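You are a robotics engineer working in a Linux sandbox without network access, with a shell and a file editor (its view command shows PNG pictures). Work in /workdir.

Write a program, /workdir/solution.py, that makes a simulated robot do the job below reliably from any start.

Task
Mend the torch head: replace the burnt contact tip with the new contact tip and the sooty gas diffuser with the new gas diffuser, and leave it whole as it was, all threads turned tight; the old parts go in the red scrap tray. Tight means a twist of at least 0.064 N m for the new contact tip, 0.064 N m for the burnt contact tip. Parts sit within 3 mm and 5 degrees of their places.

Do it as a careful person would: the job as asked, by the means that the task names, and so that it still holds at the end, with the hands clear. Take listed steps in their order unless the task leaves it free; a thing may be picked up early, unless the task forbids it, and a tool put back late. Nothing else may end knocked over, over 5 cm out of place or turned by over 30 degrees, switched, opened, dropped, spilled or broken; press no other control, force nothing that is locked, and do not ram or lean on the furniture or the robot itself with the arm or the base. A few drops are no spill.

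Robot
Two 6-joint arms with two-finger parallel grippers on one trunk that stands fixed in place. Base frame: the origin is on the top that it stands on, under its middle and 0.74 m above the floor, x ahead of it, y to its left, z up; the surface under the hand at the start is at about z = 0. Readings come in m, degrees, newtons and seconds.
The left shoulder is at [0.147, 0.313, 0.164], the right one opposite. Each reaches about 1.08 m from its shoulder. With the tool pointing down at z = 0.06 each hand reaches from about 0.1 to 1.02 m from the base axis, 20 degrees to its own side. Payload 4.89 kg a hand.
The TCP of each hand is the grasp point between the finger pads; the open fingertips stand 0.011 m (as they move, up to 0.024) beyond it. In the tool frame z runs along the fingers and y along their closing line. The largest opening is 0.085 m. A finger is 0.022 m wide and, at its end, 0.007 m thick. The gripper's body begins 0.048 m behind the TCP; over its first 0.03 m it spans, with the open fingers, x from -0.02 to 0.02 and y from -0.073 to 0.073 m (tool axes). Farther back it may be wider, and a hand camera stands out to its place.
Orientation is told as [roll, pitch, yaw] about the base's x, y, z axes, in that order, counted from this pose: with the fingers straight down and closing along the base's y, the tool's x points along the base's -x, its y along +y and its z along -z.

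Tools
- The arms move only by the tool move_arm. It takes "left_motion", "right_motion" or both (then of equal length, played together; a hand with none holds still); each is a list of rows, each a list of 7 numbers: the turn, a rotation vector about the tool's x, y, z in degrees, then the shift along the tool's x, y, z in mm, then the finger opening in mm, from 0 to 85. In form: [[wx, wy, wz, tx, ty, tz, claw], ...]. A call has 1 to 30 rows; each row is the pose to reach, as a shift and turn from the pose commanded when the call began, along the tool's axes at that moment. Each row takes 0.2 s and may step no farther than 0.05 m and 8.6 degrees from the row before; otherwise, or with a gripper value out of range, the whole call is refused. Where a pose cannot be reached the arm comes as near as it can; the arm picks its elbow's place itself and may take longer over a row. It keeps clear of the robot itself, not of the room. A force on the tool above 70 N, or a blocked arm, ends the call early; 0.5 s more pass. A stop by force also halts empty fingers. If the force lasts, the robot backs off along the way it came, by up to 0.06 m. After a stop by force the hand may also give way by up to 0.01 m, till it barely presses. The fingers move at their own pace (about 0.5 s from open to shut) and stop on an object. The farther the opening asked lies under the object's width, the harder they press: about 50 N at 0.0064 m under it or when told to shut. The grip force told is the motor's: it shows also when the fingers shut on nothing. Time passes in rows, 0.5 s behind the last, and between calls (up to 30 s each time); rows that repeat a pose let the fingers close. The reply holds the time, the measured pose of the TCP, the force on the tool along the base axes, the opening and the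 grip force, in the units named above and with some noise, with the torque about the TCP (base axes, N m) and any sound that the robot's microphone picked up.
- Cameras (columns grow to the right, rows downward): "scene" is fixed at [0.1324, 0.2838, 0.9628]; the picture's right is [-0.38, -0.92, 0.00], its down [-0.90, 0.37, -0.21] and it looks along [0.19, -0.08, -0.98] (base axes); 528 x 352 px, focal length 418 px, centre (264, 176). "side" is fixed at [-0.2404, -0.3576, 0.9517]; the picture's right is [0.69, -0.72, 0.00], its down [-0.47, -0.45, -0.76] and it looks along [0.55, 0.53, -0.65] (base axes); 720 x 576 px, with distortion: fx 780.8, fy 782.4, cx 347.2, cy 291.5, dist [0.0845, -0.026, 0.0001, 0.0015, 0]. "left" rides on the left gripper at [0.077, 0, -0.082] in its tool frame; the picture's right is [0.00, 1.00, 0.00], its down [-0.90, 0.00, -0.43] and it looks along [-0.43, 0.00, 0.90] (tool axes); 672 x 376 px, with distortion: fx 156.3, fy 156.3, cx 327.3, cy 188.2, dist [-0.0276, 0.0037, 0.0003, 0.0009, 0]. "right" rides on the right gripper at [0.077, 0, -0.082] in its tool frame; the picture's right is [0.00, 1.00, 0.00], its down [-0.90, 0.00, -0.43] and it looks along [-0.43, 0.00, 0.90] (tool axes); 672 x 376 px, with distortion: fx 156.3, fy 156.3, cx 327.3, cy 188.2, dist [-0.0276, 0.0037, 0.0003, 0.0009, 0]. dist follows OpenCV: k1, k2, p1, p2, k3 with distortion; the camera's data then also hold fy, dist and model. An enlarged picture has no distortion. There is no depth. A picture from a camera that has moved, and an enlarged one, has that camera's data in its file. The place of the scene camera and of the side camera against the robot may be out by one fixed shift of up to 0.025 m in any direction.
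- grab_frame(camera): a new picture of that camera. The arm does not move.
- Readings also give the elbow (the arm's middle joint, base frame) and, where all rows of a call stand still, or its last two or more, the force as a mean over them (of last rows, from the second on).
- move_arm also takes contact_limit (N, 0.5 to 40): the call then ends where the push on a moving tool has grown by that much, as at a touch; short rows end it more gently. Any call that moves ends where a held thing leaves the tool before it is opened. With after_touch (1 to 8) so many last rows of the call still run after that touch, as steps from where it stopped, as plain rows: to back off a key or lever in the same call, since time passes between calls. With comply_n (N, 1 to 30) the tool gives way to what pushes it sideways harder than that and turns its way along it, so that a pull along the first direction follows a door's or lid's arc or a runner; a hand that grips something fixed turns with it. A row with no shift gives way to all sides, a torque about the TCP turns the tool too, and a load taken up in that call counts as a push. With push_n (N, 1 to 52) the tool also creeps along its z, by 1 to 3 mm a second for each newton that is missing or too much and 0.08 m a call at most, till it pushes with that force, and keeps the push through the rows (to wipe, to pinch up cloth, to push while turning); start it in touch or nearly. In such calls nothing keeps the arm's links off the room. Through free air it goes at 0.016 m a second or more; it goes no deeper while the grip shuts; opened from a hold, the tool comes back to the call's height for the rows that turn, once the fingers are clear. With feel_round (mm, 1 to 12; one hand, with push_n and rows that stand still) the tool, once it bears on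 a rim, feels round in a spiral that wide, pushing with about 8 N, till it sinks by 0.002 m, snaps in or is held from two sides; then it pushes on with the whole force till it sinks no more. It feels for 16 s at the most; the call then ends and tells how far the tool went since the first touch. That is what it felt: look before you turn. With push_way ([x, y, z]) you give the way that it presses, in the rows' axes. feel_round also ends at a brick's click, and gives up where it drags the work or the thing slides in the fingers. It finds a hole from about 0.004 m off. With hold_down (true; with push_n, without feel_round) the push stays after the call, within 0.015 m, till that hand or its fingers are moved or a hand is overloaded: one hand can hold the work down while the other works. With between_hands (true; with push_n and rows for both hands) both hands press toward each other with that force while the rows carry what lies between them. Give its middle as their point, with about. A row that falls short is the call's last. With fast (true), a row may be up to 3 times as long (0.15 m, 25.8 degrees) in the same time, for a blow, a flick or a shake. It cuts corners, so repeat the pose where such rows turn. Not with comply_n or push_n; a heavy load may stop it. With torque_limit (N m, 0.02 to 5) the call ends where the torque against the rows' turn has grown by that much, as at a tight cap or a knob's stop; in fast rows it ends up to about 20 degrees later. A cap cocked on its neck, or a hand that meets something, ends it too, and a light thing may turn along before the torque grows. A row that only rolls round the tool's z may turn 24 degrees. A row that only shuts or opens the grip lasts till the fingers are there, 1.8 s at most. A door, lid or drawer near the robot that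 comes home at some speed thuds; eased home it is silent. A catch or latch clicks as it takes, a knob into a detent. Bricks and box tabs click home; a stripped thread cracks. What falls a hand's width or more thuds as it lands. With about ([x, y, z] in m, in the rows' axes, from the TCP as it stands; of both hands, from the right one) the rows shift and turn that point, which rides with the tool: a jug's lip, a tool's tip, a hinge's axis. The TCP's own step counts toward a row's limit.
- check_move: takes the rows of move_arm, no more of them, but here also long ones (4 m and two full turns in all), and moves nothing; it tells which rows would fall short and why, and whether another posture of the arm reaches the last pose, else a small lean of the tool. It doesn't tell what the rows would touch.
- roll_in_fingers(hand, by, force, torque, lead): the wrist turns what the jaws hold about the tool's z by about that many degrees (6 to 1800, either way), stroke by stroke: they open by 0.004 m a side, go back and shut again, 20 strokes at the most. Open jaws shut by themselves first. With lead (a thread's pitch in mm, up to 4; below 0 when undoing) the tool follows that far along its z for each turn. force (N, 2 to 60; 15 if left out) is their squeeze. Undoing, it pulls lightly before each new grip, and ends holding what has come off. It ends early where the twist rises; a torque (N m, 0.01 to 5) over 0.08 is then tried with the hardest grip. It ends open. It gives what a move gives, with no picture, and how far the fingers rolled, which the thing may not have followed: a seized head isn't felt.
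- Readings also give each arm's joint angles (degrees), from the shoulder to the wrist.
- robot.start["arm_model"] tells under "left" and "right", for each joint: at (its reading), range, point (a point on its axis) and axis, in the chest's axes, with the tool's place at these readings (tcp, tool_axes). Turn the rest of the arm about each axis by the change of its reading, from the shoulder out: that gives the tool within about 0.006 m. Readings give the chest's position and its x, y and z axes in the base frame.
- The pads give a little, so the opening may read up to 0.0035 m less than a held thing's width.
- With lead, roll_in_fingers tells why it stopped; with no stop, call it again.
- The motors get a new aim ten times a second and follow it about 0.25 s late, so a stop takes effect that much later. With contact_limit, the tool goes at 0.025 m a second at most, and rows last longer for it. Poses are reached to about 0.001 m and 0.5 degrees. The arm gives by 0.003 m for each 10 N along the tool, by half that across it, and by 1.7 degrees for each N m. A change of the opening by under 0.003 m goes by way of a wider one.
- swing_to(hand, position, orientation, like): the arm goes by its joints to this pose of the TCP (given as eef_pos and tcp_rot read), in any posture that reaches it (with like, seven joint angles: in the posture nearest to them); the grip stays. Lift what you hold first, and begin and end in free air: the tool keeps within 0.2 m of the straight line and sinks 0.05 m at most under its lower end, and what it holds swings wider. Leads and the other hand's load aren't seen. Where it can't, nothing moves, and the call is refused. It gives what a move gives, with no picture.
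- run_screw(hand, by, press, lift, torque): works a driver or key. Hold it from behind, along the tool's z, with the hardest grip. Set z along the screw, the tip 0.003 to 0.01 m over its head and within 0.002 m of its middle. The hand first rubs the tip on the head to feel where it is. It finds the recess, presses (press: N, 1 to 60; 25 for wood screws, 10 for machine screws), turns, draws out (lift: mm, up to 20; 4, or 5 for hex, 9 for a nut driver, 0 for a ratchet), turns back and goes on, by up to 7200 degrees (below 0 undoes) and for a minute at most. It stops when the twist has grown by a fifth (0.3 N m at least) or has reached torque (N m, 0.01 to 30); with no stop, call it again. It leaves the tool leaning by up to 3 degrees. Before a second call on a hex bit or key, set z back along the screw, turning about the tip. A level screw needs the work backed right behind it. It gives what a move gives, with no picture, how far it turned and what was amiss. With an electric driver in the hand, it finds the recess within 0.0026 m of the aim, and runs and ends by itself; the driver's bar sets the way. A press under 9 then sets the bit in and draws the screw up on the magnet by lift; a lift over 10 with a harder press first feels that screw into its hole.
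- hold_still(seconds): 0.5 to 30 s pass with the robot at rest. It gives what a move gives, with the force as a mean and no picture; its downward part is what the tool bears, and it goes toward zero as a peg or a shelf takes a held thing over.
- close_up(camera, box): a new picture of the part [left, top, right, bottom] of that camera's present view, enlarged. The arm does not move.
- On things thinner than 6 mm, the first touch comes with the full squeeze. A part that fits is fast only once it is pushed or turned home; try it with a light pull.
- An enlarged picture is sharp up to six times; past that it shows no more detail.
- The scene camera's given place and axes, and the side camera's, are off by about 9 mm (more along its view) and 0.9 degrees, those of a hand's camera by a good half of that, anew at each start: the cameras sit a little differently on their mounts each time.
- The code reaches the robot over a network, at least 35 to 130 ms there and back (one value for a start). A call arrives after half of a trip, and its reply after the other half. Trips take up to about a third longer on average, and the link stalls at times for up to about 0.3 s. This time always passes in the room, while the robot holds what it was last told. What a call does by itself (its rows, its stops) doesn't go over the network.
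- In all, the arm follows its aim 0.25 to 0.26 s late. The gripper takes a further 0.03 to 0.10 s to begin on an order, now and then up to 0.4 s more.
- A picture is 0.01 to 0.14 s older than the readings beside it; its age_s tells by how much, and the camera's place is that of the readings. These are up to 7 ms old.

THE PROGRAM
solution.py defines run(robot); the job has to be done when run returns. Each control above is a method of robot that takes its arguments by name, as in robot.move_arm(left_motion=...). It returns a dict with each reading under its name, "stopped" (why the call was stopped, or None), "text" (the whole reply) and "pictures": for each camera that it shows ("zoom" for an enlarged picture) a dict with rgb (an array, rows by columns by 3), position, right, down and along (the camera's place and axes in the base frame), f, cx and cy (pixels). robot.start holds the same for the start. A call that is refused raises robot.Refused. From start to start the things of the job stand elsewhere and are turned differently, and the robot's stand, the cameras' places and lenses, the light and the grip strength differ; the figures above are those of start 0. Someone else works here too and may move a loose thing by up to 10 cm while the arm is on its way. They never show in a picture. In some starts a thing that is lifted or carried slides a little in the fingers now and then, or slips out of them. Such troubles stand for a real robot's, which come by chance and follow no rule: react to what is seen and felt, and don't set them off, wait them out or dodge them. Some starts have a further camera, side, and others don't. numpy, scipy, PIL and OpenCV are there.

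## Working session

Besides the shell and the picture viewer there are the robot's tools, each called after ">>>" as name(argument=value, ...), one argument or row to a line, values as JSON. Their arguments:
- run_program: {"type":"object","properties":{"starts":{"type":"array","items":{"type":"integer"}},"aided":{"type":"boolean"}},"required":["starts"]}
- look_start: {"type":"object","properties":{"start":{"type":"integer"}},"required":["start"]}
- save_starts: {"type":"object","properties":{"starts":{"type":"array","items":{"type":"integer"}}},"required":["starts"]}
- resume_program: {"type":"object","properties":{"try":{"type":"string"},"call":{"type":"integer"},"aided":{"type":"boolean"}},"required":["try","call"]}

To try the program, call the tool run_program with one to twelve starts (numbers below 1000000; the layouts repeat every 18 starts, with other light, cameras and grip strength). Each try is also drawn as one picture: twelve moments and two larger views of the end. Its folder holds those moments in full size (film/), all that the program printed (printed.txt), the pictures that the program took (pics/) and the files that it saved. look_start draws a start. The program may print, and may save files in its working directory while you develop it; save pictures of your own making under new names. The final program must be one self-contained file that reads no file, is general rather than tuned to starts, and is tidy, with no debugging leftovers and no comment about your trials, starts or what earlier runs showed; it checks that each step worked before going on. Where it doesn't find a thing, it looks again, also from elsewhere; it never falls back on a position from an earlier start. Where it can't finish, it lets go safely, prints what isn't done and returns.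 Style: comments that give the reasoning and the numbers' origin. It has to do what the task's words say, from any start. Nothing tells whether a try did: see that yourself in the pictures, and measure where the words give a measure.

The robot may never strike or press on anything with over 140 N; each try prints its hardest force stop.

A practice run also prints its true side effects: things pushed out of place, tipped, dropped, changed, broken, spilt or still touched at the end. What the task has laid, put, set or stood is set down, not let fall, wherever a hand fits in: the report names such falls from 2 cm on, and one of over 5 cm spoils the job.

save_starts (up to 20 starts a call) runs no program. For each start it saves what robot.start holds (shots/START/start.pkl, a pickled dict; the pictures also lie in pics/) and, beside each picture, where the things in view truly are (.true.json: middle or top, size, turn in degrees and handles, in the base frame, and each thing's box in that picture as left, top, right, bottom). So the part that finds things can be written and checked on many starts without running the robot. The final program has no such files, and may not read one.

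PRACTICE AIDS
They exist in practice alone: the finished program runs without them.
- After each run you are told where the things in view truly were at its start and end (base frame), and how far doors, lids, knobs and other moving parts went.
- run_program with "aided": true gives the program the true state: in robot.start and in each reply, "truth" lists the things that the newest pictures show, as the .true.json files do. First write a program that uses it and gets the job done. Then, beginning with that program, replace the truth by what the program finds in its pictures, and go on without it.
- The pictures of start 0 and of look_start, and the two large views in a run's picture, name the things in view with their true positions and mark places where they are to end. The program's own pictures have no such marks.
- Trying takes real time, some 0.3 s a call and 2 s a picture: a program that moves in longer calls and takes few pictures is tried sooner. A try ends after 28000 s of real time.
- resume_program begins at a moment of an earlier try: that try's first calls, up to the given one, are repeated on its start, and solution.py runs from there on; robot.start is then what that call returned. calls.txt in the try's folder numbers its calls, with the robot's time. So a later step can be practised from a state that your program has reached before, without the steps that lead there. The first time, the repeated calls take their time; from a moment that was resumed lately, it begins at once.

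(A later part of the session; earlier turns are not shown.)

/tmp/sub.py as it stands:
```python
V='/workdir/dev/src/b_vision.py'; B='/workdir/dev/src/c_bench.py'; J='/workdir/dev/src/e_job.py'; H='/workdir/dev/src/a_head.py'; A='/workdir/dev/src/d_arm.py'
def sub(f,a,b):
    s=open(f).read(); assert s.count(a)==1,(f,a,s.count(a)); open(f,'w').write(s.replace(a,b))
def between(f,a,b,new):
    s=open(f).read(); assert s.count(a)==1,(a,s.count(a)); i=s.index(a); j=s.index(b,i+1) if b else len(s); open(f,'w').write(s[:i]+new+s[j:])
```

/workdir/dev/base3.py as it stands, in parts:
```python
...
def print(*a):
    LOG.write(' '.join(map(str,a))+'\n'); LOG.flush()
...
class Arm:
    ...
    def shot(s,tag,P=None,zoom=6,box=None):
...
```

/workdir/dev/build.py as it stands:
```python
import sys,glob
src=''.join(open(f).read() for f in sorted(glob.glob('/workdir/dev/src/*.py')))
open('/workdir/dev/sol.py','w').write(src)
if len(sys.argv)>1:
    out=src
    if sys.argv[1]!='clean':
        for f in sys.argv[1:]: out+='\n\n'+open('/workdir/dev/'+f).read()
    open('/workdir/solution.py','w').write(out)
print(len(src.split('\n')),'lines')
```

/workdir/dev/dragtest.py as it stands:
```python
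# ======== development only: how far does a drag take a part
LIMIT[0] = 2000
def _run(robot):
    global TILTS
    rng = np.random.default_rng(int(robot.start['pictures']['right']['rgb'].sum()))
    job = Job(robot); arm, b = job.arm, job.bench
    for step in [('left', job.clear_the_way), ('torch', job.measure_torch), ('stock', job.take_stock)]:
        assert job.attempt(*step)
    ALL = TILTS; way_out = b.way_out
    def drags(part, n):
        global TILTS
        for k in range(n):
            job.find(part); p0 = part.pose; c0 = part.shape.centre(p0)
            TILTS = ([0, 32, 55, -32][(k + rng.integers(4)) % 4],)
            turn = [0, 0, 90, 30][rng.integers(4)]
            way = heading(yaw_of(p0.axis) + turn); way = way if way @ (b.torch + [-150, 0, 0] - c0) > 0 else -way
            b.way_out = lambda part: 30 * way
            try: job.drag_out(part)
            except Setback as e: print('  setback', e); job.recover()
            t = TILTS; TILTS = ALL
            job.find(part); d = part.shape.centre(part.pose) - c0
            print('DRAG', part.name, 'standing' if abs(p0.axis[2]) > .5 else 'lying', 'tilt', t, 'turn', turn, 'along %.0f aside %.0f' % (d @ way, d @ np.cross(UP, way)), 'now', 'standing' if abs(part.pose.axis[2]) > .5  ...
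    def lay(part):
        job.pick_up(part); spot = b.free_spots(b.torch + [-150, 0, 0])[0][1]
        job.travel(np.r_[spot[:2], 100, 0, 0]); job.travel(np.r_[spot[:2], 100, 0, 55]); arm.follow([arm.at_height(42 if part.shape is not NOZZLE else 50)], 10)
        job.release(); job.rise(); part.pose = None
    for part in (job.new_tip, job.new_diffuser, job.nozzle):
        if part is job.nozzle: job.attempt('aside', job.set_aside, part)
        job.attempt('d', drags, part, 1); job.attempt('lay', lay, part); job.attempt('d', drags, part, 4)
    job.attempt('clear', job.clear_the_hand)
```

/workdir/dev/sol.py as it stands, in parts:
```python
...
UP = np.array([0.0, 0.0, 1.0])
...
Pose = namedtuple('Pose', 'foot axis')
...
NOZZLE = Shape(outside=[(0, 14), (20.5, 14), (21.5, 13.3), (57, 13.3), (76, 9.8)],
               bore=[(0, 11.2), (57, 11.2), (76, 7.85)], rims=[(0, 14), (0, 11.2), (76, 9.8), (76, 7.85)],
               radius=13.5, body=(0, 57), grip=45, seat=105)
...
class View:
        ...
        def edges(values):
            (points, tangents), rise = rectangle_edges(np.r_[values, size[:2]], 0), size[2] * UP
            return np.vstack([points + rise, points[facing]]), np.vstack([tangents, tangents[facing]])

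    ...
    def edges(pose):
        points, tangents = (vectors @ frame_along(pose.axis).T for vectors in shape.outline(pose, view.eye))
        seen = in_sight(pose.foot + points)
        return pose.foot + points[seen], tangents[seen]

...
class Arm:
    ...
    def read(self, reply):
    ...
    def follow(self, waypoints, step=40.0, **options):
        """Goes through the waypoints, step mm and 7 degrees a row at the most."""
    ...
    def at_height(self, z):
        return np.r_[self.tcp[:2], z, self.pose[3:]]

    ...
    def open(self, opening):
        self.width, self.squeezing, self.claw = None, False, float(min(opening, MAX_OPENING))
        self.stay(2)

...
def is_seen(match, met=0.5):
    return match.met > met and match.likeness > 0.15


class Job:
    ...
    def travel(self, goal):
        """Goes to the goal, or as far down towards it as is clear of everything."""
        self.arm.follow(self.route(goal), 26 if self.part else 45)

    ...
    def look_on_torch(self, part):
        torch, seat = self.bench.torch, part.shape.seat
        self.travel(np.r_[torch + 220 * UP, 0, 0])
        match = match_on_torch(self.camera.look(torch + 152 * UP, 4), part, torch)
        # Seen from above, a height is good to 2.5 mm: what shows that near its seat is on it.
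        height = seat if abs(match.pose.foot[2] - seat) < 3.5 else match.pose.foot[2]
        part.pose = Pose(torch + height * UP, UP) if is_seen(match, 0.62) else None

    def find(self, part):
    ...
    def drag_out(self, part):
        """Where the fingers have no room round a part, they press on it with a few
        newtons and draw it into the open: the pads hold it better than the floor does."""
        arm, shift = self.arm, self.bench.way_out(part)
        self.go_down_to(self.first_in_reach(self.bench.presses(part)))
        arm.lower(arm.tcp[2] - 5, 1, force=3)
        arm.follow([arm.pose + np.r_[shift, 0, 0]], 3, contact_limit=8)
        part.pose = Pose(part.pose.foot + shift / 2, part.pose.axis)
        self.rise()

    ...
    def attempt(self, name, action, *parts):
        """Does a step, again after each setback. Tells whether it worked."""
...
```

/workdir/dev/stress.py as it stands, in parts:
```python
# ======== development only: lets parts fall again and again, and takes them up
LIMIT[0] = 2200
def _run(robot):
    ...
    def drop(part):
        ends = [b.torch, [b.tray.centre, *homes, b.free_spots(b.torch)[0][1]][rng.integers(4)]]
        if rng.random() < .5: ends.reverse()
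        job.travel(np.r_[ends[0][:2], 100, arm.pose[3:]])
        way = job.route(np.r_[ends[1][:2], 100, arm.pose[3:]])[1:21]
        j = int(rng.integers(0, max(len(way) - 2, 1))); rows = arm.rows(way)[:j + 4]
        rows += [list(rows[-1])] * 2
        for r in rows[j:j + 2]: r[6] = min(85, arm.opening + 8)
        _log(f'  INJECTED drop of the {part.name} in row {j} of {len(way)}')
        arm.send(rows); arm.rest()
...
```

```bash
cd /workdir && grep -B2 -A0 "contact_limit': 8" runs/027_start6/log.txt | sed 's/  */ /g' | sed "s/{'contact_limit': /CL/; s/(right hand)//" | cut -c1-150 | tail -42
```

```text
 362.4 mv6 [-0.4 0. -0. -2.7 0. 4.2 0. ] CL3} -> [220.9 116.3 37.5] [ 0. 32.3 28.3] F [1. 0.6 0.7] T0.00 o0.0 g42 stopped in row 2 : the force on the 
 365.0 mv10 [ 0. -0. -0. 12.7 -26. 8. 0. ] CL8} -> [219.8 85.1 38.4] [ 0. 32.3 28.3] F [-0.1 0.3 0.4] T-0.01 o0.0 g41 
--
 395.0 mv1 [-0. -0.3 -0.1 0.5 -0.8 -0.3 0. ] -> [292.9 17.4 52.4] [ 0.1 54.9 -59.9] F [-0.9 0.8 -0.4] T0.02 o0.0 g41 
 396.8 mv6 [ 0.1 -0. -0. -4.1 -0. 2.9 0. ] CL3} -> [292.6 17.4 47. ] [ 0.1 55. -59.9] F [-0.3 0.4 0.8] T-0.02 o0.0 g46 
 398.9 mv10 [ 0.1 -0. -0. 0. -30. -0. 0. ] CL8} -> [279.2 8.9 49. ] [ 0.5 55.3 -59.5] F [0.8 0. 3.8] T0.00 o0.0 g46 stopped in row 8 : the force on th
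--
 470.2 mv1 [ 0.1 0.2 -0.1 0.1 0.9 0.3 0. ] -> [228.8 -4.8 46.8] [ 0.1 -32.2 30.4] F [-0.4 -0.9 0.1] T0.00 o0.0 g45 
 471.7 mv6 [ 0.1 0. 0. 2.7 -0. 4.2 0. ] CL3} -> [228.6 -5.6 45.7] [ -0.6 -31.8 30.8] F [-0.3 -0.4 0.7] T0.02 o0.0 g45 stopped in row 5 : the force on 
 474.5 mv11 [ -0.6 0. -0. -22. -15. 13.8 0. ] CL8} -> [258.1 -4.5 44.6] [ 0.2 -32.2 30.4] F [-0.3 -0.4 -0.8] T-0.04 o0.0 g44 
--
 502.1 mv1 [ 0.2 0.1 0.3 1. -0.1 0.4 0. ] -> [215.6 -11.1 44.4] [ -0.3 55. -29.6] F [-0.1 0.1 0.3] T0.00 o0.0 g45 
 503.7 mv6 [-0.3 -0. 0. -4.1 0. 2.9 0. ] CL3} -> [215.4 -10.3 42.4] [ -0.3 55. -29.5] F [ 0.3 -0.4 -0.7] T-0.03 o0.0 g45 stopped in row 5 : the force 
 506.1 mv10 [ -0.3 0. -0. -14.9 14.9 -21.4 0. ] CL8} -> [237.3 -10.7 42.4] [ 0.3 55. -29.6] F [-0.7 -0.4 2.3] T0.03 o0.0 g46 stopped in row 9 : the fo
--
 530.4 mv11 [ 0.2 -0. -0. -13.4 -0.1 21.4 0. ] CL4.0} -> [208.5 -4.2 48.1] [ 0.1 32.1 0.5] F [-0.5 -1.3 0.1] T-0.05 o0.0 g45 
 532.1 mv6 [ 0.1 0. -0. -2.7 -0. 4.2 0. ] CL3} -> [209. -5.2 43. ] [ 0.1 32.1 0.5] F [ 1.2 -0.3 0.6] T-0.03 o0.0 g45 
 534.9 mv11 [ 0.1 0. -0. -0. 30. 0. 0. ] CL8} -> [209.5 24.7 43.2] [ 0.1 32.1 1. ] F [-0.9 0.2 -0.5] T0.00 o0.0 g45 
--
 561.4 mv11 [ -0.5 0. -0. -13.4 0.2 21.5 0. ] CL4.0} -> [236.6 -6.6 47. ] [ 0.2 31.6 -59.5] F [-0.4 -0.5 -0.6] T0.00 o0.0 g45 
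 562.7 mv6 [ 0.2 0. 0. -2.6 -0. 4.3 0. ] CL3} -> [236.7 -6.3 45.7] [ 0.2 31.6 -59.5] F [0.1 0.6 1.2] T0.00 o0.0 g45 stopped in row 4 : the force on th
 565.4 mv11 [ 0.2 0. -0. -12.8 26. -7.8 0. ] CL8} -> [266. -6.2 45.3] [ 0.2 31.7 -59.5] F [ 0. -0.8 0.1] T-0.01 o0.0 g45 
--
 644.0 mv7 [-0.5 -0. -0. -0. 0.1 15.9 0. ] CL4.0} -> [ 304.8 -123.8 101.5] [0.2 0. 0. ] F [-0.4 -0.3 -0.8] T-0.02 o0.1 g44 
 645.6 mv6 [ 0.2 0. -0. -0. -0. 5. 0. ] CL3} -> [ 305.2 -123.5 99.8] [0.2 0. 0. ] F [-0.4 0.2 -0.1] T-0.02 o0.1 g44 stopped in row 5 : the force on th
 648.5 mv11 [ 0.2 0. -0. 30. -0. -0. 0. ] CL8} -> [ 279.6 -124.5 103. ] [-0.2 0. 0. ] F [ 0.6 -0.3 4.2] T0.01 o0.1 g46 stopped in row 11 : the force o
--
 740.0 mv1 [-0.4 -0.1 0.1 0.2 -0.5 0.1 0. ] -> [216. 239.9 51.9] [-0.1 -0.3 1.2] F [-0.7 0.5 -0.1] T0.00 o0.1 g45 
 741.6 mv6 [-0.1 -0. -0. 0. 0. 5. 0. ] CL3} -> [215.4 240.3 51. ] [0.3 0. 1.2] F [-0.2 0. 1.4] T-0.01 o0.1 g45 stopped in row 5 : the force on the too
 744.4 mv11 [ 0.3 0. -0. -30. -0.1 -0. 0. ] CL8} -> [244.5 239.5 49.8] [ 0. -0.3 1.2] F [ 0.2 -0.7 0.1] T0.01 o0.1 g45 
--
 765.7 mv1 [-0.5 0. 0. -0.5 -0.6 0.3 0. ] -> [228.8 239.9 51.4] [ 0. 54.6 1.1] F [-1.2 0.4 0.6] T-0.02 o0.1 g44 
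 767.1 mv6 [-0. 0. 0. -4.1 0. 2.9 0. ] CL3} -> [228.5 239.8 48.4] [ 0. 54.6 1.1] F [0. 0.1 2. ] T-0.01 o0.1 g44 stopped in row 5 : the force on the to
 769.9 mv11 [ -0. 0. 0. 15.1 -15. 21.2 0. ] CL8} -> [203.7 223.5 49.2] [ 0.1 54.6 1.2] F [ 1.3 -0.5 3.3] T-0.03 o0.1 g45 
--
 793.5 mv1 [-0.3 0.3 0. 0.2 -0.6 -0.5 0. ] -> [169.4 230.3 52.7] [ 0.1 0. -0.2] F [0.2 0.1 0.6] T-0.01 o0.1 g45 
 795.2 mv6 [ 0.1 -0. 0. -0. -0. 5. 0. ] CL3} -> [170.2 229.9 50.1] [ 0.1 0. -0.2] F [ 0.3 -0.5 0.4] T0.00 o0.1 g44 stopped in row 5 : the force on the
 797.8 mv10 [ 0.1 -0. 0. -30. -0. -0. 0. ] CL8} -> [200.1 230.4 50.2] [ 0.1 0. -0.2] F [0.3 0. 0.6] T0.01 o0.1 g45 
--
 820.6 mv1 [ 0.3 -0.1 -0.1 -0.4 -0.8 0. 0. ] -> [194.9 229.2 54.1] [ -0.2 -32.2 -0.1] F [-0.5 -0.4 -0.1] T0.01 o0.1 g44 
 822.3 mv6 [-0.2 0. -0. 2.7 0. 4.2 0. ] CL3} -> [194.1 228.9 51.8] [ -0.2 -32.3 -0.1] F [-0.6 -0.4 0.9] T-0.02 o0.1 g46 stopped in row 6 : the force o
 825.1 mv11 [ -0.2 -0. -0. 0. -30. 0.1 0. ] CL8} -> [195.5 200.3 51.3] [ 0.3 -31.9 -0.3] F [ 0.3 -0.2 -0.2] T-0.01 o0.1 g45 
```

```bash
cd /workdir && cat > /tmp/s2.py <<'EOF'
import re,glob,numpy as np
rows=[]
for f in sorted(glob.glob('/workdir/runs/02[0-7]*/log.txt')):
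    for l in open(f):
        m=re.match(r'\s+match_on_torch #(\d+) shot(\d+) (.*) met ([\d.]+) like ([\d.]+) c .* err \[(.*?)\]',l)
        if m:
            e=np.array(m[6].split(),float); rows.append((m[3],float(m[4]),float(m[5]),np.hypot(*e[:2])<4 and abs(e[2])<30,f.split('/')[3],m[2]))
for n in sorted({r[0] for r in rows}):
    for t in (True,False):
        R=[r for r in rows if r[0]==n and r[3]==t]
        R.sort(key=lambda r:(r[1]+.5*r[2])*(1 if t else -1))
        print(n,t,len(R),[(r[1],r[2]) for r in R[:8]])
EOF
python3 /tmp/s2.py
```

```text
burnt tip True 21 [(0.79, 0.51), (0.81, 0.56), (0.77, 0.7), (0.79, 0.74), (0.78, 0.77), (0.81, 0.72), (0.83, 0.69), (0.78, 0.81)]
burnt tip False 18 [(0.53, 0.0), (0.48, 0.0), (0.47, 0.0), (0.46, 0.0), (0.46, 0.0), (0.45, 0.0), (0.43, 0.0), (0.43, 0.0)]
new diffuser True 11 [(0.83, 0.86), (0.88, 0.81), (0.88, 0.82), (0.84, 0.9), (0.85, 0.89), (0.86, 0.89), (0.89, 0.89), (0.89, 0.89)]
new diffuser False 20 [(0.33, 0.95), (0.35, 0.81), (0.53, 0.16), (0.52, 0.17), (0.52, 0.16), (0.51, 0.17), (0.53, 0.13), (0.5, 0.17)]
new tip True 13 [(0.83, 0.4), (0.81, 0.52), (0.83, 0.61), (0.83, 0.63), (0.94, 0.42), (0.93, 0.49), (0.96, 0.48), (0.87, 0.67)]
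new tip False 23 [(0.52, 0.0), (0.5, 0.0), (0.47, 0.0), (0.44, 0.0), (0.43, 0.0), (0.43, 0.0), (0.42, 0.01), (0.42, 0.0)]
nozzle True 37 [(0.49, 0.57), (0.53, 0.59), (0.53, 0.6), (0.56, 0.59), (0.57, 0.67), (0.72, 0.71), (0.78, 0.67), (0.92, 0.59)]
nozzle False 13 [(0.22, 0.83), (0.28, 0.7), (0.17, 0.88), (0.26, 0.64), (0.26, 0.64), (0.36, 0.43), (0.34, 0.41), (0.28, 0.53)]
sooty diffuser True 22 [(0.76, 0.35), (0.73, 0.42), (0.73, 0.44), (0.75, 0.41), (0.76, 0.43), (0.82, 0.33), (0.81, 0.37), (0.84, 0.34)]
sooty diffuser False 4 [(0.45, 0.03), (0.45, 0.01), (0.39, 0.07), (0.36, 0.05)]
```

```bash
cd /workdir && sed -e 's/match_on_torch/match_resting/' -e 's/<4 and abs(e\[2\])<30/<8/' -e 's/R\[:8\]/R[:10]/' /tmp/s2.py > /tmp/s3.py && python3 /tmp/s3.py; grep -c . runs/027_start10/log.txt; grep "match_resting.*nozzle" runs/027_start10/log.txt | awk '$6>0.5' | cut -c1-130 | head -12
```

```text
burnt tip True 84 [(0.59, 0.67), (0.75, 0.35), (0.6, 0.66), (0.73, 0.41), (0.65, 0.58), (0.61, 0.66), (0.66, 0.6), (0.71, 0.5), (0.74, 0.44), (0.75, 0.43)]
burnt tip False 6 [(0.6, 0.0), (0.58, 0.0), (0.56, 0.0), (0.53, 0.0), (0.43, 0.17), (0.31, 0.0)]
new diffuser True 102 [(0.53, 0.31), (0.83, 0.8), (0.83, 0.86), (0.9, 0.75), (0.89, 0.79), (0.84, 0.9), (0.97, 0.65), (0.83, 0.94), (0.83, 0.94), (0.89, 0.82)]
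new diffuser False 59 [(0.85, 0.91), (0.84, 0.92), (0.83, 0.93), (0.84, 0.91), (0.83, 0.92), (0.82, 0.93), (0.82, 0.93), (0.82, 0.92), (0.82, 0.88), (0.81, 0.88)]
new tip True 149 [(0.66, 0.31), (0.85, 0.38), (0.83, 0.45), (0.87, 0.39), (0.81, 0.53), (0.86, 0.45), (0.74, 0.69), (0.8, 0.57), (0.89, 0.43), (0.83, 0.55)]
new tip False 2 [(0.55, 0.6), (0.23, 0.0)]
nozzle True 55 [(0.32, 0.89), (0.62, 0.36), (0.53, 0.77), (0.58, 0.69), (0.71, 0.45), (0.58, 0.71), (0.66, 0.57), (0.66, 0.62), (0.6, 0.76), (0.63, 0.73)]
nozzle False 298 [(0.72, 0.9), (0.72, 0.9), (0.73, 0.88), (0.72, 0.88), (0.71, 0.84), (0.73, 0.78), (0.7, 0.84), (0.71, 0.79), (0.69, 0.8), (0.69, 0.79)]
sooty diffuser True 56 [(0.48, 0.26), (0.65, 0.61), (0.66, 0.69), (0.72, 0.61), (0.72, 0.65), (0.66, 0.83), (0.74, 0.68), (0.73, 0.71), (0.7, 0.77), (0.7, 0.77)]
sooty diffuser False 3 [(0.75, 0.0), (0.57, 0.2), (0.59, 0.0)]
1362
  match_resting #50 shot66 nozzle met 0.72 like 0.90 c [327.1 156.7  45.9] axis [ 0.  0. -1.] err [ -8.9 -38.3 -97.1] tilt 2 (0.8s
  match_resting #74 shot99 nozzle met 0.69 like 0.80 c [326.6 156.5  45.9] axis [ 0.  0. -1.] err [ -9.4 -38.5 -97.1] tilt 2 (0.9s
  match_resting #78 shot104 nozzle met 0.52 like 0.07 c [402.1 237.8  21.5] axis [-1.   -0.01 -0.  ] err [  66.1   42.8 -121.5] ti
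  match_resting #96 shot130 nozzle met 0.69 like 0.79 c [327.  156.1  45.9] axis [ 0.  0. -1.] err [ -9.  -38.9 -97.1] tilt 2 (0.9
  match_resting #101 shot136 nozzle met 0.54 like 0.07 c [402.2 238.1  21.5] axis [-1.  0. -0.] err [  66.2   43.1 -121.5] tilt 2 
  match_resting #122 shot165 nozzle met 0.73 like 0.78 c [327.1 156.1  45.9] axis [ 0.  0. -1.] err [ -8.9 -38.9 -97.1] tilt 2 (1.
  match_resting #145 shot197 nozzle met 0.70 like 0.73 c [327.4 157.3  45.9] axis [ 0.  0. -1.] err [ -8.6 -37.7 -97.1] tilt 2 (1.
  match_resting #149 shot202 nozzle met 0.54 like 0.07 c [402.7 238.5  21.5] axis [-1.   -0.01 -0.  ] err [  66.7   43.5 -121.5] t
  match_resting #170 shot231 nozzle met 0.70 like 0.84 c [326.8 156.1  46. ] axis [ 0.  0. -1.] err [ -9.2 -38.9 -97. ] tilt 2 (1.
  match_resting #195 shot265 nozzle met 0.71 like 0.79 c [327.1 156.5  46. ] axis [ 0.  0. -1.] err [ -8.9 -38.5 -97. ] tilt 2 (1.
  match_resting #219 shot298 nozzle met 0.72 like 0.88 c [328.  156.8  46. ] axis [ 0.  0. -1.] err [ -8.  -38.2 -97. ] tilt 2 (0.
  match_resting #242 shot330 nozzle met 0.71 like 0.84 c [327.7 156.1  45.9] axis [ 0.  0. -1.] err [ -8.3 -38.9 -97.1] tilt 2 (0.
```

```bash
cd /workdir && cat > /tmp/ed4.py <<'EOF'
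import sys; sys.path.insert(0,'/tmp')
from sub import *
sub(J,"""        arm.follow([arm.pose + np.r_[shift, 0, 0]], 3, contact_limit=8)
""","""        arm.follow([arm.at_height(arm.tcp[2] - 2.5)])     # about 7 N
        arm.follow([arm.pose + np.r_[shift, 0, 0]], 3, contact_limit=15)
""")
sub(J,'''they press on it with a few
        newtons and draw it into the open: the pads hold it better than the floor does."""''','''they press on it
        and draw it into the open: the pads hold it better than the floor does."""''')
sub(J,"""        part.pose = Pose(torch + height * UP, UP) if is_seen(match, 0.62) else None
""","""        # The bare holder has up to half of a small part's edges. It has few of the
        # nozzle's, which may in turn lean by 2 degrees and then fits less well.
        part.pose = Pose(torch + height * UP, UP) if is_seen(match, 0.45 if part.shape is NOZZLE else 0.62) else None
""")
EOF
python3 /tmp/ed4.py && python3 - <<'EOF'
s=open('/workdir/dev/dragtest.py').read()
s=s.replace("job.travel(np.r_[spot[:2], 100, 0, 55]); arm.follow([arm.at_height(42 if part.shape is not NOZZLE else 50)], 10)","job.travel(np.r_[spot[:2], 100, 0, 25]); arm.follow([arm.at_height(70)], 10, contact_limit=4)")
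s=s.replace("LIMIT[0] = 2000","LIMIT[0] = 800").replace("job.attempt('lay', lay, part)","lay(part)").replace("job.attempt('d', drags, part, 1)","drags(part, 1)").replace("job.attempt('d', drags, part, 4)","drags(part, 3)")
open('/workdir/dev/dragtest.py','w').write(s)
EOF
python3 dev/build.py harness.py dragtest.py
```

```text
1638 lines
```

>>> run_program(
  starts=[6,10],
  aided=true,
)

```text
start 6: the program ran to its end; ended at 681 s after 469 calls; force stops 0; side effects: none; picture: runs/028_start6/film.png
truly, at the start (base frame, m): new gas diffuser middle [0.286, 0.029, 0.014], turned -80.0 degrees; new contact tip middle [0.259, 0.095, 0.02], turned 131.0 degrees; shroud nozzle middle [0.385, 0.095, 0.143], turned -90.0 degrees; burnt contact tip middle [0.385, 0.095, 0.157], turned -90.0 degrees; red scrap tray top [0.352, 0.303, 0.004], turned -96.0 degrees; torch leaflet middle [0.605, 0.092, 0.133], turned -91.0 degrees; wooden tip block middle [0.445, -0.081, 0.007], turned -56.0 degrees; red scrap tray middle [0.352, 0.303, 0.011], turned -96.0 degrees
truly, at the end (base frame, m): new gas diffuser middle [0.184, 0.007, 0.01], turned -75.0 degrees; new contact tip middle [0.235, 0.107, 0.006], turned 90.0 degrees; shroud nozzle middle [0.212, 0.204, 0.013], turned -90.0 degrees; burnt contact tip middle [0.385, 0.095, 0.157], turned -90.0 degrees; sooty gas diffuser middle [0.385, 0.095, 0.141], turned -90.0 degrees; red scrap tray top [0.352, 0.303, 0.004], turned -96.0 degrees; torch leaflet middle [0.605, 0.092, 0.133], turned -91.0 degrees; red scrap tray middle [0.352, 0.303, 0.011], turned -96.0 degrees
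DRAG new tip standing tilt (55,) turn 0 along 22 aside 2 now lying
DRAG new tip lying tilt (32,) turn 0 along 30 aside -1 now lying
DRAG new tip lying tilt (32,) turn 0 along 28 aside 1 now lying
DRAG new tip lying tilt (-32,) turn 90 along 8 aside -1 now lying
DRAG new diffuser standing tilt (55,) turn 90 along -0 aside 0 now standing
DRAG new diffuser standing tilt (55,) turn 30 along 21 aside -1 now lying
DRAG new diffuser lying tilt (0,) turn 0 along 1 aside 1 now lying
DRAG new diffuser lying tilt (-32,) turn 0 along -2 aside 0 now lying
DRAG nozzle standing tilt (-32,) turn 90 along 0 aside -0 now standing
DRAG nozzle lying tilt (55,) turn 0 along 20 aside -1 now lying
DRAG nozzle lying tilt (32,) turn 0 along 22 aside 0 now lying
DRAG nozzle lying tilt (55,) turn 0 along 0 aside 0 now lying
sim 681 s, real 1135 s, 52 pictures

start 10: the program ran to its end; ended at 627 s after 405 calls; force stops 0; side effects: none; picture: runs/028_start10/film.png
truly, at the start (base frame, m): new gas diffuser middle [0.278, -0.024, 0.014], turned -149.0 degrees; new contact tip middle [0.356, 0.016, 0.02], turned 109.0 degrees; shroud nozzle middle [0.335, 0.195, 0.143], turned -90.0 degrees; burnt contact tip middle [0.335, 0.195, 0.157], turned -90.0 degrees; red scrap tray top [0.337, 0.407, 0.004], turned -85.0 degrees; red scrap tray middle [0.337, 0.407, 0.011], turned -85.0 degrees; wooden tip block middle [0.299, 0.049, 0.007], turned -63.0 degrees
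truly, at the end (base frame, m): new gas diffuser middle [0.181, 0.08, 0.01], turned 101.0 degrees; new contact tip middle [0.167, 0.191, 0.006], turned 93.0 degrees; shroud nozzle middle [0.22, -0.031, 0.014], turned 87.0 degrees; burnt contact tip middle [0.335, 0.195, 0.157], turned -90.0 degrees; sooty gas diffuser middle [0.335, 0.195, 0.141], turned -90.0 degrees; red scrap tray top [0.337, 0.407, 0.004], turned -85.0 degrees; torch leaflet middle [0.549, 0.24, 0.133], turned -98.0 degrees; wooden tip block middle [0.299, 0.049, 0.007], turned -63.0 degrees
DRAG new tip standing tilt (55,) turn 0 along 22 aside 3 now lying
DRAG new tip lying tilt (32,) turn 0 along 29 aside 9 now lying
DRAG new tip lying tilt (32,) turn 0 along 30 aside 1 now lying
DRAG new tip lying tilt (0,) turn 0 along 30 aside -0 now lying
DRAG new diffuser standing tilt (-32,) turn 0 along 8 aside -2 now standing
DRAG new diffuser lying tilt (32,) turn 90 along -3 aside -2 now lying
DRAG new diffuser lying tilt (32,) turn 90 along 10 aside -1 now lying
DRAG new diffuser lying tilt (32,) turn 0 along 15 aside 0 now lying
DRAG nozzle standing tilt (-32,) turn 0 along 0 aside 0 now standing
DRAG nozzle lying tilt (0,) turn 90 along 15 aside 0 now lying
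DRAG nozzle lying tilt (32,) turn 0 along -1 aside -1 now lying
DRAG nozzle lying tilt (-32,) turn 90 along 12 aside 1 now lying
sim 627 s, real 1072 s, 56 pictures
```

```bash
cd /workdir; grep -B1 -A0 "contact_limit': 15" runs/028_start6/log.txt | grep -v "^--" | sed 's/  */ /g' | sed "s/{'contact_limit': /CL/; s/(right hand)//" | cut -c1-135 | tail -20
```

```text
 182.5 mv1 [-0.2 0. 0. -1.3 0. 2.1 0. ] -> [199.7 116.6 37.2] [-0.2 31.8 29.3] F [ 0.4 -0.7 4.4] T0.06 o0.0 g46 
 185.3 mv11 [ -0.2 0. 0. -22.1 -15.1 -13.6 0. ] CL15} -> [227.3 116.5 37.1] [ 0.5 32.1 29.6] F [-1.9 -0.2 6.5] T0.00 o0.0 g46 
 222.0 mv1 [ 0.1 -0. 0. 1.3 -0. 2.1 0. ] -> [244.4 117.8 37.3] [ 0.2 -32.4 -30.6] F [ 0.1 -1.5 7.6] T-0.01 o0.0 g43 
 224.5 mv10 [ 0.2 0. -0. -12.7 -26. 7.9 0. ] CL15} -> [243.5 86.6 34.9] [ 0.2 -32.3 -30.6] F [ 0.1 0.4 -0.6] T0.02 o0.0 g43 
 259.2 mv1 [-0. 0. -0. -2.1 0. 1.4 0. ] -> [292.7 16.3 46.1] [ 0.3 55.5 -59.9] F [-0.3 1.5 8.1] T-0.01 o0.0 g46 
 261.8 mv10 [ 0.3 0. -0. 14.7 15. 21.5 0. ] CL15} -> [291.8 47.4 44.6] [ -0.7 55.3 -60.2] F [-0.2 -0.4 -0.3] T-0.03 o0.0 g43 
 352.6 mv1 [ 0.2 -0. -0. -2.1 -0. 1.4 0. ] -> [178.6 -9.9 46.2] [ 0.1 55.3 -29.5] F [-0.7 0.3 11.9] T0.03 o0.0 g46 
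 355.2 mv10 [ 0.1 0. -0. -8.7 25.9 -12.5 0. ] CL15} -> [203.8 5.5 45. ] [ -0.4 55.3 -29.8] F [0.7 0.9 1.1] T0.01 o0.0 g45 
 383.8 mv1 [ 0.2 0. 0. -0. -0. 2.5 0. ] -> [197.5 12.9 43.4] [-0.4 0.3 -5.6] F [-1.5 -0.3 7.6] T0.02 o0.0 g46 
 386.4 mv10 [ -0.4 -0. -0. -26. 15. -0.2 0. ] CL15} -> [224.6 25.2 40.9] [-0.1 0.2 -6. ] F [ 0. -0.2 -0.3] T0.00 o0.0 g45 
 412.0 mv1 [ 0.5 -0. -0. 1.3 -0. 2.1 0. ] -> [196.7 9.8 45.4] [ 0. -32.2 47.4] F [-1.4 0.6 5.1] T0.00 o0.0 g46 
 414.6 mv10 [ -0. 0. -0. -22.1 -14.8 13.9 0. ] CL15} -> [224.9 18.6 40.9] [ -0.1 -32. 47.5] F [0.7 0.2 0.1] T0.02 o0.0 g45 
 481.3 mv1 [ 0.1 0. -0. 1.3 -0. 2.1 0. ] -> [301.6 -95.5 96.3] [ 0.1 -32.3 -0.2] F [-0.4 0.9 2.1] T0.01 o0.1 g46 
 484.1 mv11 [ 0.1 0. 0. 0. 30. 0. 0. ] CL15} -> [302.2 -64.2 97.8] [ 0.1 -32.3 -0.1] F [-0.1 0.7 5.1] T0.01 o0.1 g46 
 566.3 mv1 [ 0.2 0. -0. -2.1 -0. 1.4 0. ] -> [143.1 209.2 48.6] [ 0.2 55.4 31.3] F [-1.7 -0.1 9.1] T0.03 o0.0 g46 
 569.1 mv11 [ 0.2 -0. -0. -14.7 -15. -21.4 0. ] CL15} -> [171. 209.8 48.7] [-0.1 55.4 31.4] F [-5.2 0. 9.1] T-0.04 o0.0 g46 
 614.6 mv1 [ 0.4 0. 0. -1.3 -0. 2.1 0. ] -> [155.5 202.9 52.2] [-0.2 31.7 0.9] F [0.1 1.6 8.3] T0.00 o0.0 g45 
 617.1 mv10 [ -0.2 -0. 0. -25.5 0.1 -15.8 0. ] CL15} -> [184.3 203.9 52.1] [-0.1 32. 0.9] F [-3.6 -0.5 7.8] T0.04 o0.0 g46 
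 663.5 mv1 [ 0.1 0. 0. -2.1 -0. 1.4 0. ] -> [244.3 204.8 48.3] [ 0.1 55.2 1.4] F [-0.3 -0.9 8.9] T0.01 o0.0 g46 
 666.3 mv11 [ 0.1 0. -0. -17.1 0.1 -24.6 0. ] CL15} -> [273.2 206.2 44.5] [-0.6 54.9 1.3] F [-0.7 0.6 0.4] T0.03 o0.0 g45 
```

```bash
cd /workdir && cat > /tmp/ed5.py <<'EOF'
import sys; sys.path.insert(0,'/tmp')
from sub import *
sub(J,'''they press on it
        and draw it into the open: the pads hold it better than the floor does."""''','''they press on it
        and draw it into the open. A new look shows how far it has come along."""''')
S='/workdir/dev/stress.py'
sub(S,"LIMIT[0] = 2200","LIMIT[0] = 1500")
sub(S,"""        rows += [list(rows[-1])] * 2
        for r in rows[j:j + 2]: r[6]""","""        if rng.random() < .5: j = int(rng.integers(0, 2)) if ends[0] is b.torch else max(len(way) - 3 + int(rng.integers(0, 2)), 0); rows = arm.rows(way)[:j + 4]
        rows += [list(rows[-1]) for _ in range(3)]
        for r in rows[j:j + 3]: r[6]""")
EOF
python3 /tmp/ed5.py && python3 dev/build.py harness.py stress.py
```

```text
1638 lines
```

>>> run_program(
  starts=[20,21,22,25,27,31],
  aided=true,
)

```text
start 20: the program ran to its end; ended at 1215 s after 693 calls; force stops 0; side effects: none; picture: runs/029_start20/film.png
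truly, at the start (base frame, m): new gas diffuser middle [0.278, 0.035, 0.014], turned -47.0 degrees; new contact tip middle [0.429, -0.124, 0.02], turned 174.0 degrees; shroud nozzle middle [0.385, 0.095, 0.143], turned -90.0 degrees; burnt contact tip middle [0.385, 0.095, 0.157], turned -90.0 degrees; red scrap tray top [0.378, 0.247, 0.004], turned -70.0 degrees; red scrap tray middle [0.378, 0.247, 0.011], turned -70.0 degrees; torch leaflet middle [0.599, 0.004, 0.133], turned -85.0 degrees; wooden tip block middle [0.344, -0.002, 0.007], turned -100.0 degrees
truly, at the end (base frame, m): new gas diffuser middle [0.186, -0.005, 0.014], turned 180.0 degrees; new contact tip middle [0.186, 0.264, 0.006], turned 90.0 degrees; shroud nozzle middle [0.216, 0.144, 0.038], turned -121.0 degrees; burnt contact tip middle [0.4, 0.254, 0.01], turned -150.0 degrees; sooty gas diffuser middle [0.379, 0.248, 0.018], turned -60.0 degrees; red scrap tray top [0.378, 0.247, 0.004], turned -70.0 degrees; wooden tip block middle [0.344, -0.004, 0.007], turned -100.0 degrees; red scrap tray middle [0.378, 0.247, 0.011], turned -70.0 degrees; torch leaflet middle [0.599, 0.004, 0.133], turned -85.0 degrees
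CYCLE nozzle ok 75..77
PICK: the hand finds no room there
CYCLE nozzle ok 86..313
CYCLE sooty diffuser ok 370..370
CYCLE sooty diffuser ok 375..375
CYCLE burnt tip ok 516..560
CYCLE burnt tip ok 567..567
CYCLE burnt tip ok 573..573
PICK: the fingers shut to 0.0 mm on a part of 12 mm
CYCLE new tip ok 668..818
CYCLE new tip ok 828..873
CYCLE new tip ok 883..931
CYCLE new diffuser ok 1009..1049
CYCLE new diffuser ok 1058..1109
CYCLE new diffuser ok 1116..1179
sim 1215 s, real 1973 s, 72 pictures

start 21: the program ran to its end; ended at 1501 s after 880 calls; force stops 0; side effects: none; picture: runs/029_start21/film.png
truly, at the start (base frame, m): new gas diffuser middle [0.204, 0.088, 0.014], turned 106.0 degrees; new contact tip middle [0.405, -0.071, 0.02], turned -29.0 degrees; shroud nozzle middle [0.385, 0.095, 0.143], turned -90.0 degrees; burnt contact tip middle [0.385, 0.095, 0.157], turned -90.0 degrees; red scrap tray top [0.299, 0.25, 0.004], turned -99.0 degrees; torch leaflet middle [0.596, 0.092, 0.133], turned -88.0 degrees
truly, at the end (base frame, m): new gas diffuser middle [0.204, 0.088, 0.014], turned 106.0 degrees; new contact tip middle [0.405, -0.071, 0.02], turned -29.0 degrees; shroud nozzle middle [0.335, -0.185, 0.038], turned 56.0 degrees; burnt contact tip middle [0.237, 0.078, 0.006], turned 110.0 degrees; sooty gas diffuser middle [0.31, 0.248, 0.018], turned -56.0 degrees; red scrap tray top [0.299, 0.25, 0.004], turned -99.0 degrees; wooden tip block middle [0.255, -0.068, 0.007], turned -117.0 degrees; red scrap tray middle [0.299, 0.25, 0.011], turned -99.0 degrees; torch leaflet middle [0.596, 0.092, 0.133], turned -88.0 degrees
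CYCLE nozzle ok 73..206
PICK: the nozzle does not show from close by
PICK: the nozzle does not show from close by
CYCLE nozzle ok 213..1225
CYCLE sooty diffuser ok 1274..1274
CYCLE sooty diffuser ok 1284..1336
Traceback (most recent call last):
  File "solution.py", line 1721, in run
    try: _run(_Proxy(robot))
         ~~~~^^^^^^^^^^^^^^^
  File "solution.py", line 1765, in _run
    if job.attempt('off', job.take_off, part): cycle(part, 2 if part.shape is not TIP else 3)
                                               ~~~~~^^^^^^^^^^^^^^^^^^^^^^^^^^^^^^^^^^^^^^^^^
  File "solution.py", line 1757, in cycle
    t = _STATE['t']; ok = job.attempt('PICK', job.pick_up, part)
                          ~~~~~~~~~~~^^^^^^^^^^^^^^^^^^^^^^^^^^^
  File "solution.py", line 1701, in g
    try: r = f(self, *a, **k)
             ~^^^^^^^^^^^^^^^
  File "solution.py", line 1595, in attempt
    action(*parts)
    ~~~~~~^^^^^^^^
  File "solution.py", line 1334, in pick_up
    self.find(part)
    ~~~~~~~~~^^^^^^
  File "solution.py", line 1701, in g
    try: r = f(self, *a, **k)
             ~^^^^^^^^^^^^^^^
  File "solution.py", line 1293, in find
    self.look_for(part, centre, 4)
    ~~~~~~~~~~~~~^^^^^^^^^^^^^^^^^
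  File "solution.py", line 1268, in look_for
    match = match_resting(self.camera.look(place, zoom), part, place, self.bench)
                          ~~~~~~~~~~~~~~~~^^^^^^^^^^^^^
  File "solution.py", line 1714, in _look2
    v = _look(self, *a, **k)
  File "solution.py", line 1137, in look
    picture = arm.robot.close_up(camera=arm.side, box=box)['pictures']['zoom']
              ~~~~~~~~~~~~~~~~~~^^^^^^^^^^^^^^^^^^^^^^^^^^
  File "solution.py", line 1657, in call
    if _STATE['t'] > LIMIT[0]: raise KeyboardInterrupt('too long')
                               ^^^^^^^^^^^^^^^^^^^^^^^^^^^^^^^^^^^
KeyboardInterrupt: too long

sim 1501 s, real 2677 s, 275 pictures

start 22: the program ran to its end; ended at 1501 s after 896 calls; force stops 0; side effects: none; picture: runs/029_start22/film.png
truly, at the start (base frame, m): new gas diffuser middle [0.248, 0.129, 0.014], turned 33.0 degrees; new contact tip middle [0.366, 0.194, 0.02], turned 102.0 degrees; shroud nozzle middle [0.335, 0.095, 0.143], turned -90.0 degrees; burnt contact tip middle [0.335, 0.095, 0.157], turned -90.0 degrees; red scrap tray top [0.322, 0.29, 0.004], turned -91.0 degrees; torch leaflet middle [0.536, 0.193, 0.133], turned -88.0 degrees; wooden tip block middle [0.205, -0.065, 0.007], turned -95.0 degrees
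truly, at the end (base frame, m): new gas diffuser middle [0.324, 0.238, 0.036], turned 85.0 degrees; new contact tip middle [0.043, 0.46, 0.006], turned 124.0 degrees; shroud nozzle middle [0.347, -0.096, 0.038], turned -135.0 degrees; burnt contact tip middle [0.321, 0.325, 0.01], turned 60.0 degrees; sooty gas diffuser middle [0.319, 0.284, 0.018], turned -90.0 degrees; red scrap tray top [0.322, 0.292, 0.004], turned -90.0 degrees; red scrap tray middle [0.322, 0.292, 0.011], turned -90.0 degrees; torch leaflet middle [0.536, 0.193, 0.133], turned -88.0 degrees; wooden tip block middle [0.205, -0.065, 0.007], turned -95.0 degrees
PICK: the part has slipped out of the fingers
PICK: the hand finds no room there
CYCLE nozzle ok 78..191
CYCLE nozzle ok 197..303
CYCLE sooty diffuser ok 360..360
CYCLE sooty diffuser ok 365..365
CYCLE burnt tip ok 496..496
CYCLE burnt tip ok 505..548
PICK: the hand finds no room there
PICK: the hand finds no room there
PICK: the hand finds no room there
CYCLE burnt tip ok 555..712
PICK: not found: new tip
PICK: not found: new tip
CYCLE new tip FAILED 820..1177
CYCLE new diffuser ok 1214..1217
CYCLE new diffuser ok 1224..1325
Traceback (most recent call last):
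  File "solution.py", line 1721, in run
    try: _run(_Proxy(robot))
         ~~~~^^^^^^^^^^^^^^^
  File "solution.py", line 1767, in _run
    if job.attempt('take', job.pick_up, part): cycle(part, 3)
                                               ~~~~~^^^^^^^^^
  File "solution.py", line 1757, in cycle
    t = _STATE['t']; ok = job.attempt('PICK', job.pick_up, part)
                          ~~~~~~~~~~~^^^^^^^^^^^^^^^^^^^^^^^^^^^
  File "solution.py", line 1701, in g
    try: r = f(self, *a, **k)
             ~^^^^^^^^^^^^^^^
  File "solution.py", line 1595, in attempt
    action(*parts)
    ~~~~~~^^^^^^^^
  File "solution.py", line 1335, in pick_up
    self.take(part)
    ~~~~~~~~~^^^^^^
  File "solution.py", line 1701, in g
    try: r = f(self, *a, **k)
             ~^^^^^^^^^^^^^^^
  File "solution.py", line 1346, in take
    self.go_down_to(grip)
    ~~~~~~~~~~~~~~~^^^^^^
  File "solution.py", line 1354, in go_down_to
    self.come_down(option.pose)
    ~~~~~~~~~~~~~~^^^^^^^^^^^^^
  File "solution.py", line 1192, in come_down
    self.arm.settle(np.r_[goal[:2], self.arm.tcp[2], goal[3:]])
    ~~~~~~~~~~~~~~~^^^^^^^^^^^^^^^^^^^^^^^^^^^^^^^^^^^^^^^^^^^^
  File "solution.py", line 1063, in settle
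    self.follow([self.pose + 0.8 * off])
    ~~~~~~~~~~~^^^^^^^^^^^^^^^^^^^^^^^^^
  File "solution.py", line 1048, in follow
    if self.send(self.rows(piece), **options):
       ~~~~~~~~~^^^^^^^^^^^^^^^^^^^^^^^^^^^^^
  File "solution.py", line 1024, in send
    reply = self.robot.move_arm(**{self.side + '_motion': rows}, **options)
  File "solution.py", line 1657, in call
    if _STATE['t'] > LIMIT[0]: raise KeyboardInterrupt('too long')
                               ^^^^^^^^^^^^^^^^^^^^^^^^^^^^^^^^^^^
KeyboardInterrupt: too long

sim 1501 s, real 2464 s, 166 pictures

start 25: the program ran to its end; ended at 1500 s after 904 calls; force stops 0; side effects: none; picture: runs/029_start25/film.png
truly, at the start (base frame, m): new gas diffuser middle [0.131, -0.019, 0.014], turned 53.0 degrees; new contact tip middle [0.402, -0.143, 0.02], turned 163.0 degrees; shroud nozzle middle [0.385, 0.095, 0.143], turned -90.0 degrees; burnt contact tip middle [0.385, 0.095, 0.157], turned -90.0 degrees; red scrap tray top [0.338, 0.274, 0.004], turned -110.0 degrees; wooden tip block middle [0.33, -0.087, 0.007], turned -111.0 degrees; torch leaflet middle [0.62, 0.139, 0.133], turned -89.0 degrees
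truly, at the end (base frame, m): new gas diffuser middle [0.131, -0.019, 0.014], turned 53.0 degrees; new contact tip middle [0.402, -0.143, 0.02], turned 163.0 degrees; shroud nozzle middle [0.386, 0.093, 0.158], turned -89.0 degrees; red scrap tray top [0.338, 0.274, 0.004], turned -110.0 degrees; torch leaflet middle [0.62, 0.139, 0.133], turned -89.0 degrees; red scrap tray middle [0.338, 0.274, 0.011], turned -110.0 degrees
PICK: the nozzle does not show from close by
PICK: the nozzle does not show from close by
Traceback (most recent call last):
  File "solution.py", line 1721, in run
    try: _run(_Proxy(robot))
         ~~~~^^^^^^^^^^^^^^^
  File "solution.py", line 1765, in _run
    if job.attempt('off', job.take_off, part): cycle(part, 2 if part.shape is not TIP else 3)
                                               ~~~~~^^^^^^^^^^^^^^^^^^^^^^^^^^^^^^^^^^^^^^^^^
  File "solution.py", line 1757, in cycle
    t = _STATE['t']; ok = job.attempt('PICK', job.pick_up, part)
                          ~~~~~~~~~~~^^^^^^^^^^^^^^^^^^^^^^^^^^^
  File "solution.py", line 1701, in g
    try: r = f(self, *a, **k)
             ~^^^^^^^^^^^^^^^
  File "solution.py", line 1595, in attempt
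    action(*parts)
    ~~~~~~^^^^^^^^
  File "solution.py", line 1334, in pick_up
    self.find(part)
    ~~~~~~~~~^^^^^^
  File "solution.py", line 1701, in g
    try: r = f(self, *a, **k)
             ~^^^^^^^^^^^^^^^
  File "solution.py", line 1290, in find
    self.survey([part])
    ~~~~~~~~~~~^^^^^^^^
  File "solution.py", line 1701, in g
    try: r = f(self, *a, **k)
             ~^^^^^^^^^^^^^^^
  File "solution.py", line 1257, in survey
    self.look_for(part, place, 6)
    ~~~~~~~~~~~~~^^^^^^^^^^^^^^^^
  File "solution.py", line 1268, in look_for
    match = match_resting(self.camera.look(place, zoom), part, place, self.bench)
                          ~~~~~~~~~~~~~~~~^^^^^^^^^^^^^
  File "solution.py", line 1714, in _look2
    v = _look(self, *a, **k)
  File "solution.py", line 1137, in look
    picture = arm.robot.close_up(camera=arm.side, box=box)['pictures']['zoom']
              ~~~~~~~~~~~~~~~~~~^^^^^^^^^^^^^^^^^^^^^^^^^^
  File "solution.py", line 1657, in call
    if _STATE['t'] > LIMIT[0]: raise KeyboardInterrupt('too long')
                               ^^^^^^^^^^^^^^^^^^^^^^^^^^^^^^^^^^^
KeyboardInterrupt: too long

sim 1500 s, real 2793 s, 371 pictures

start 27: the program ran to its end; ended at 1143 s after 666 calls; force stops 0; side effects: none; picture: runs/029_start27/film.png
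truly, at the start (base frame, m): new gas diffuser middle [0.189, 0.115, 0.014], turned -154.0 degrees; new contact tip middle [0.229, 0.121, 0.02], turned 99.0 degrees; shroud nozzle middle [0.335, 0.145, 0.143], turned -90.0 degrees; burnt contact tip middle [0.335, 0.145, 0.157], turned -90.0 degrees; red scrap tray top [0.269, 0.277, 0.004], turned -73.0 degrees; torch leaflet middle [0.57, 0.086, 0.133], turned -89.0 degrees; wooden tip block middle [0.342, -0.031, 0.007], turned -51.0 degrees
truly, at the end (base frame, m): new gas diffuser middle [0.135, 0.112, 0.01], turned -91.0 degrees; new contact tip middle [0.105, 0.225, 0.02], turned -59.0 degrees; shroud nozzle middle [0.194, -0.015, 0.038], turned -90.0 degrees; burnt contact tip middle [0.244, 0.269, 0.01], turned 29.0 degrees; sooty gas diffuser middle [0.268, 0.277, 0.018], turned -61.0 degrees; red scrap tray top [0.269, 0.277, 0.004], turned -73.0 degrees; torch leaflet middle [0.57, 0.086, 0.133], turned -89.0 degrees; wooden tip block middle [0.342, -0.031, 0.007], turned -51.0 degrees; red scrap tray middle [0.269, 0.277, 0.011], turned -73.0 degrees
CYCLE nozzle ok 70..70
CYCLE nozzle ok 74..74
CYCLE sooty diffuser ok 122..144
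CYCLE sooty diffuser ok 148..148
CYCLE burnt tip ok 280..280
CYCLE burnt tip ok 288..331
PICK: the hand finds no room there
PICK: the hand finds no room there
PICK: the hand finds no room there
CYCLE burnt tip ok 339..503
CYCLE new tip ok 583..740
CYCLE new tip ok 748..794
CYCLE new tip ok 797..967
CYCLE new diffuser ok 1020..1020
CYCLE new diffuser ok 1023..1026
PICK: the fingers shut to 8.6 mm on a part of 20 mm
CYCLE new diffuser ok 1035..1120
sim 1143 s, real 1770 s, 59 pictures

start 31: the program ran to its end; ended at 1483 s after 902 calls; force stops 0; side effects: none; picture: runs/029_start31/film.png
truly, at the start (base frame, m): new gas diffuser middle [0.211, 0.21, 0.014], turned 35.0 degrees; new contact tip middle [0.379, 0.111, 0.028], turned -18.0 degrees; shroud nozzle middle [0.335, 0.145, 0.143], turned -90.0 degrees; burnt contact tip middle [0.335, 0.145, 0.157], turned -90.0 degrees; red scrap tray top [0.3, 0.32, 0.004], turned -113.0 degrees; torch leaflet middle [0.552, 0.207, 0.133], turned -95.0 degrees
truly, at the end (base frame, m): new gas diffuser middle [0.135, 0.226, 0.014], turned 135.0 degrees; new contact tip middle [0.164, -0.077, 0.02], turned 44.0 degrees; shroud nozzle middle [0.167, 0.077, 0.014], turned -150.0 degrees; burnt contact tip middle [0.313, 0.339, 0.01], turned -30.0 degrees; sooty gas diffuser middle [0.307, 0.305, 0.014], turned 30.0 degrees; red scrap tray top [0.3, 0.32, 0.004], turned -113.0 degrees; torch leaflet middle [0.552, 0.207, 0.133], turned -95.0 degrees; wooden tip block middle [0.293, -0.032, 0.007], turned -93.0 degrees; red scrap tray middle [0.3, 0.32, 0.011], turned -113.0 degrees
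CYCLE nozzle ok 84..246
CYCLE nozzle ok 254..297
CYCLE sooty diffuser ok 346..365
CYCLE sooty diffuser ok 374..608
CYCLE burnt tip ok 735..735
CYCLE burnt tip ok 742..794
CYCLE burnt tip ok 801..848
CYCLE new tip ok 925..1069
CYCLE new tip ok 1074..1078
CYCLE new tip ok 1085..1240
CYCLE new diffuser ok 1295..1387
CYCLE new diffuser ok 1391..1391
CYCLE new diffuser ok 1399..1450
sim 1483 s, real 2449 s, 133 pictures
```

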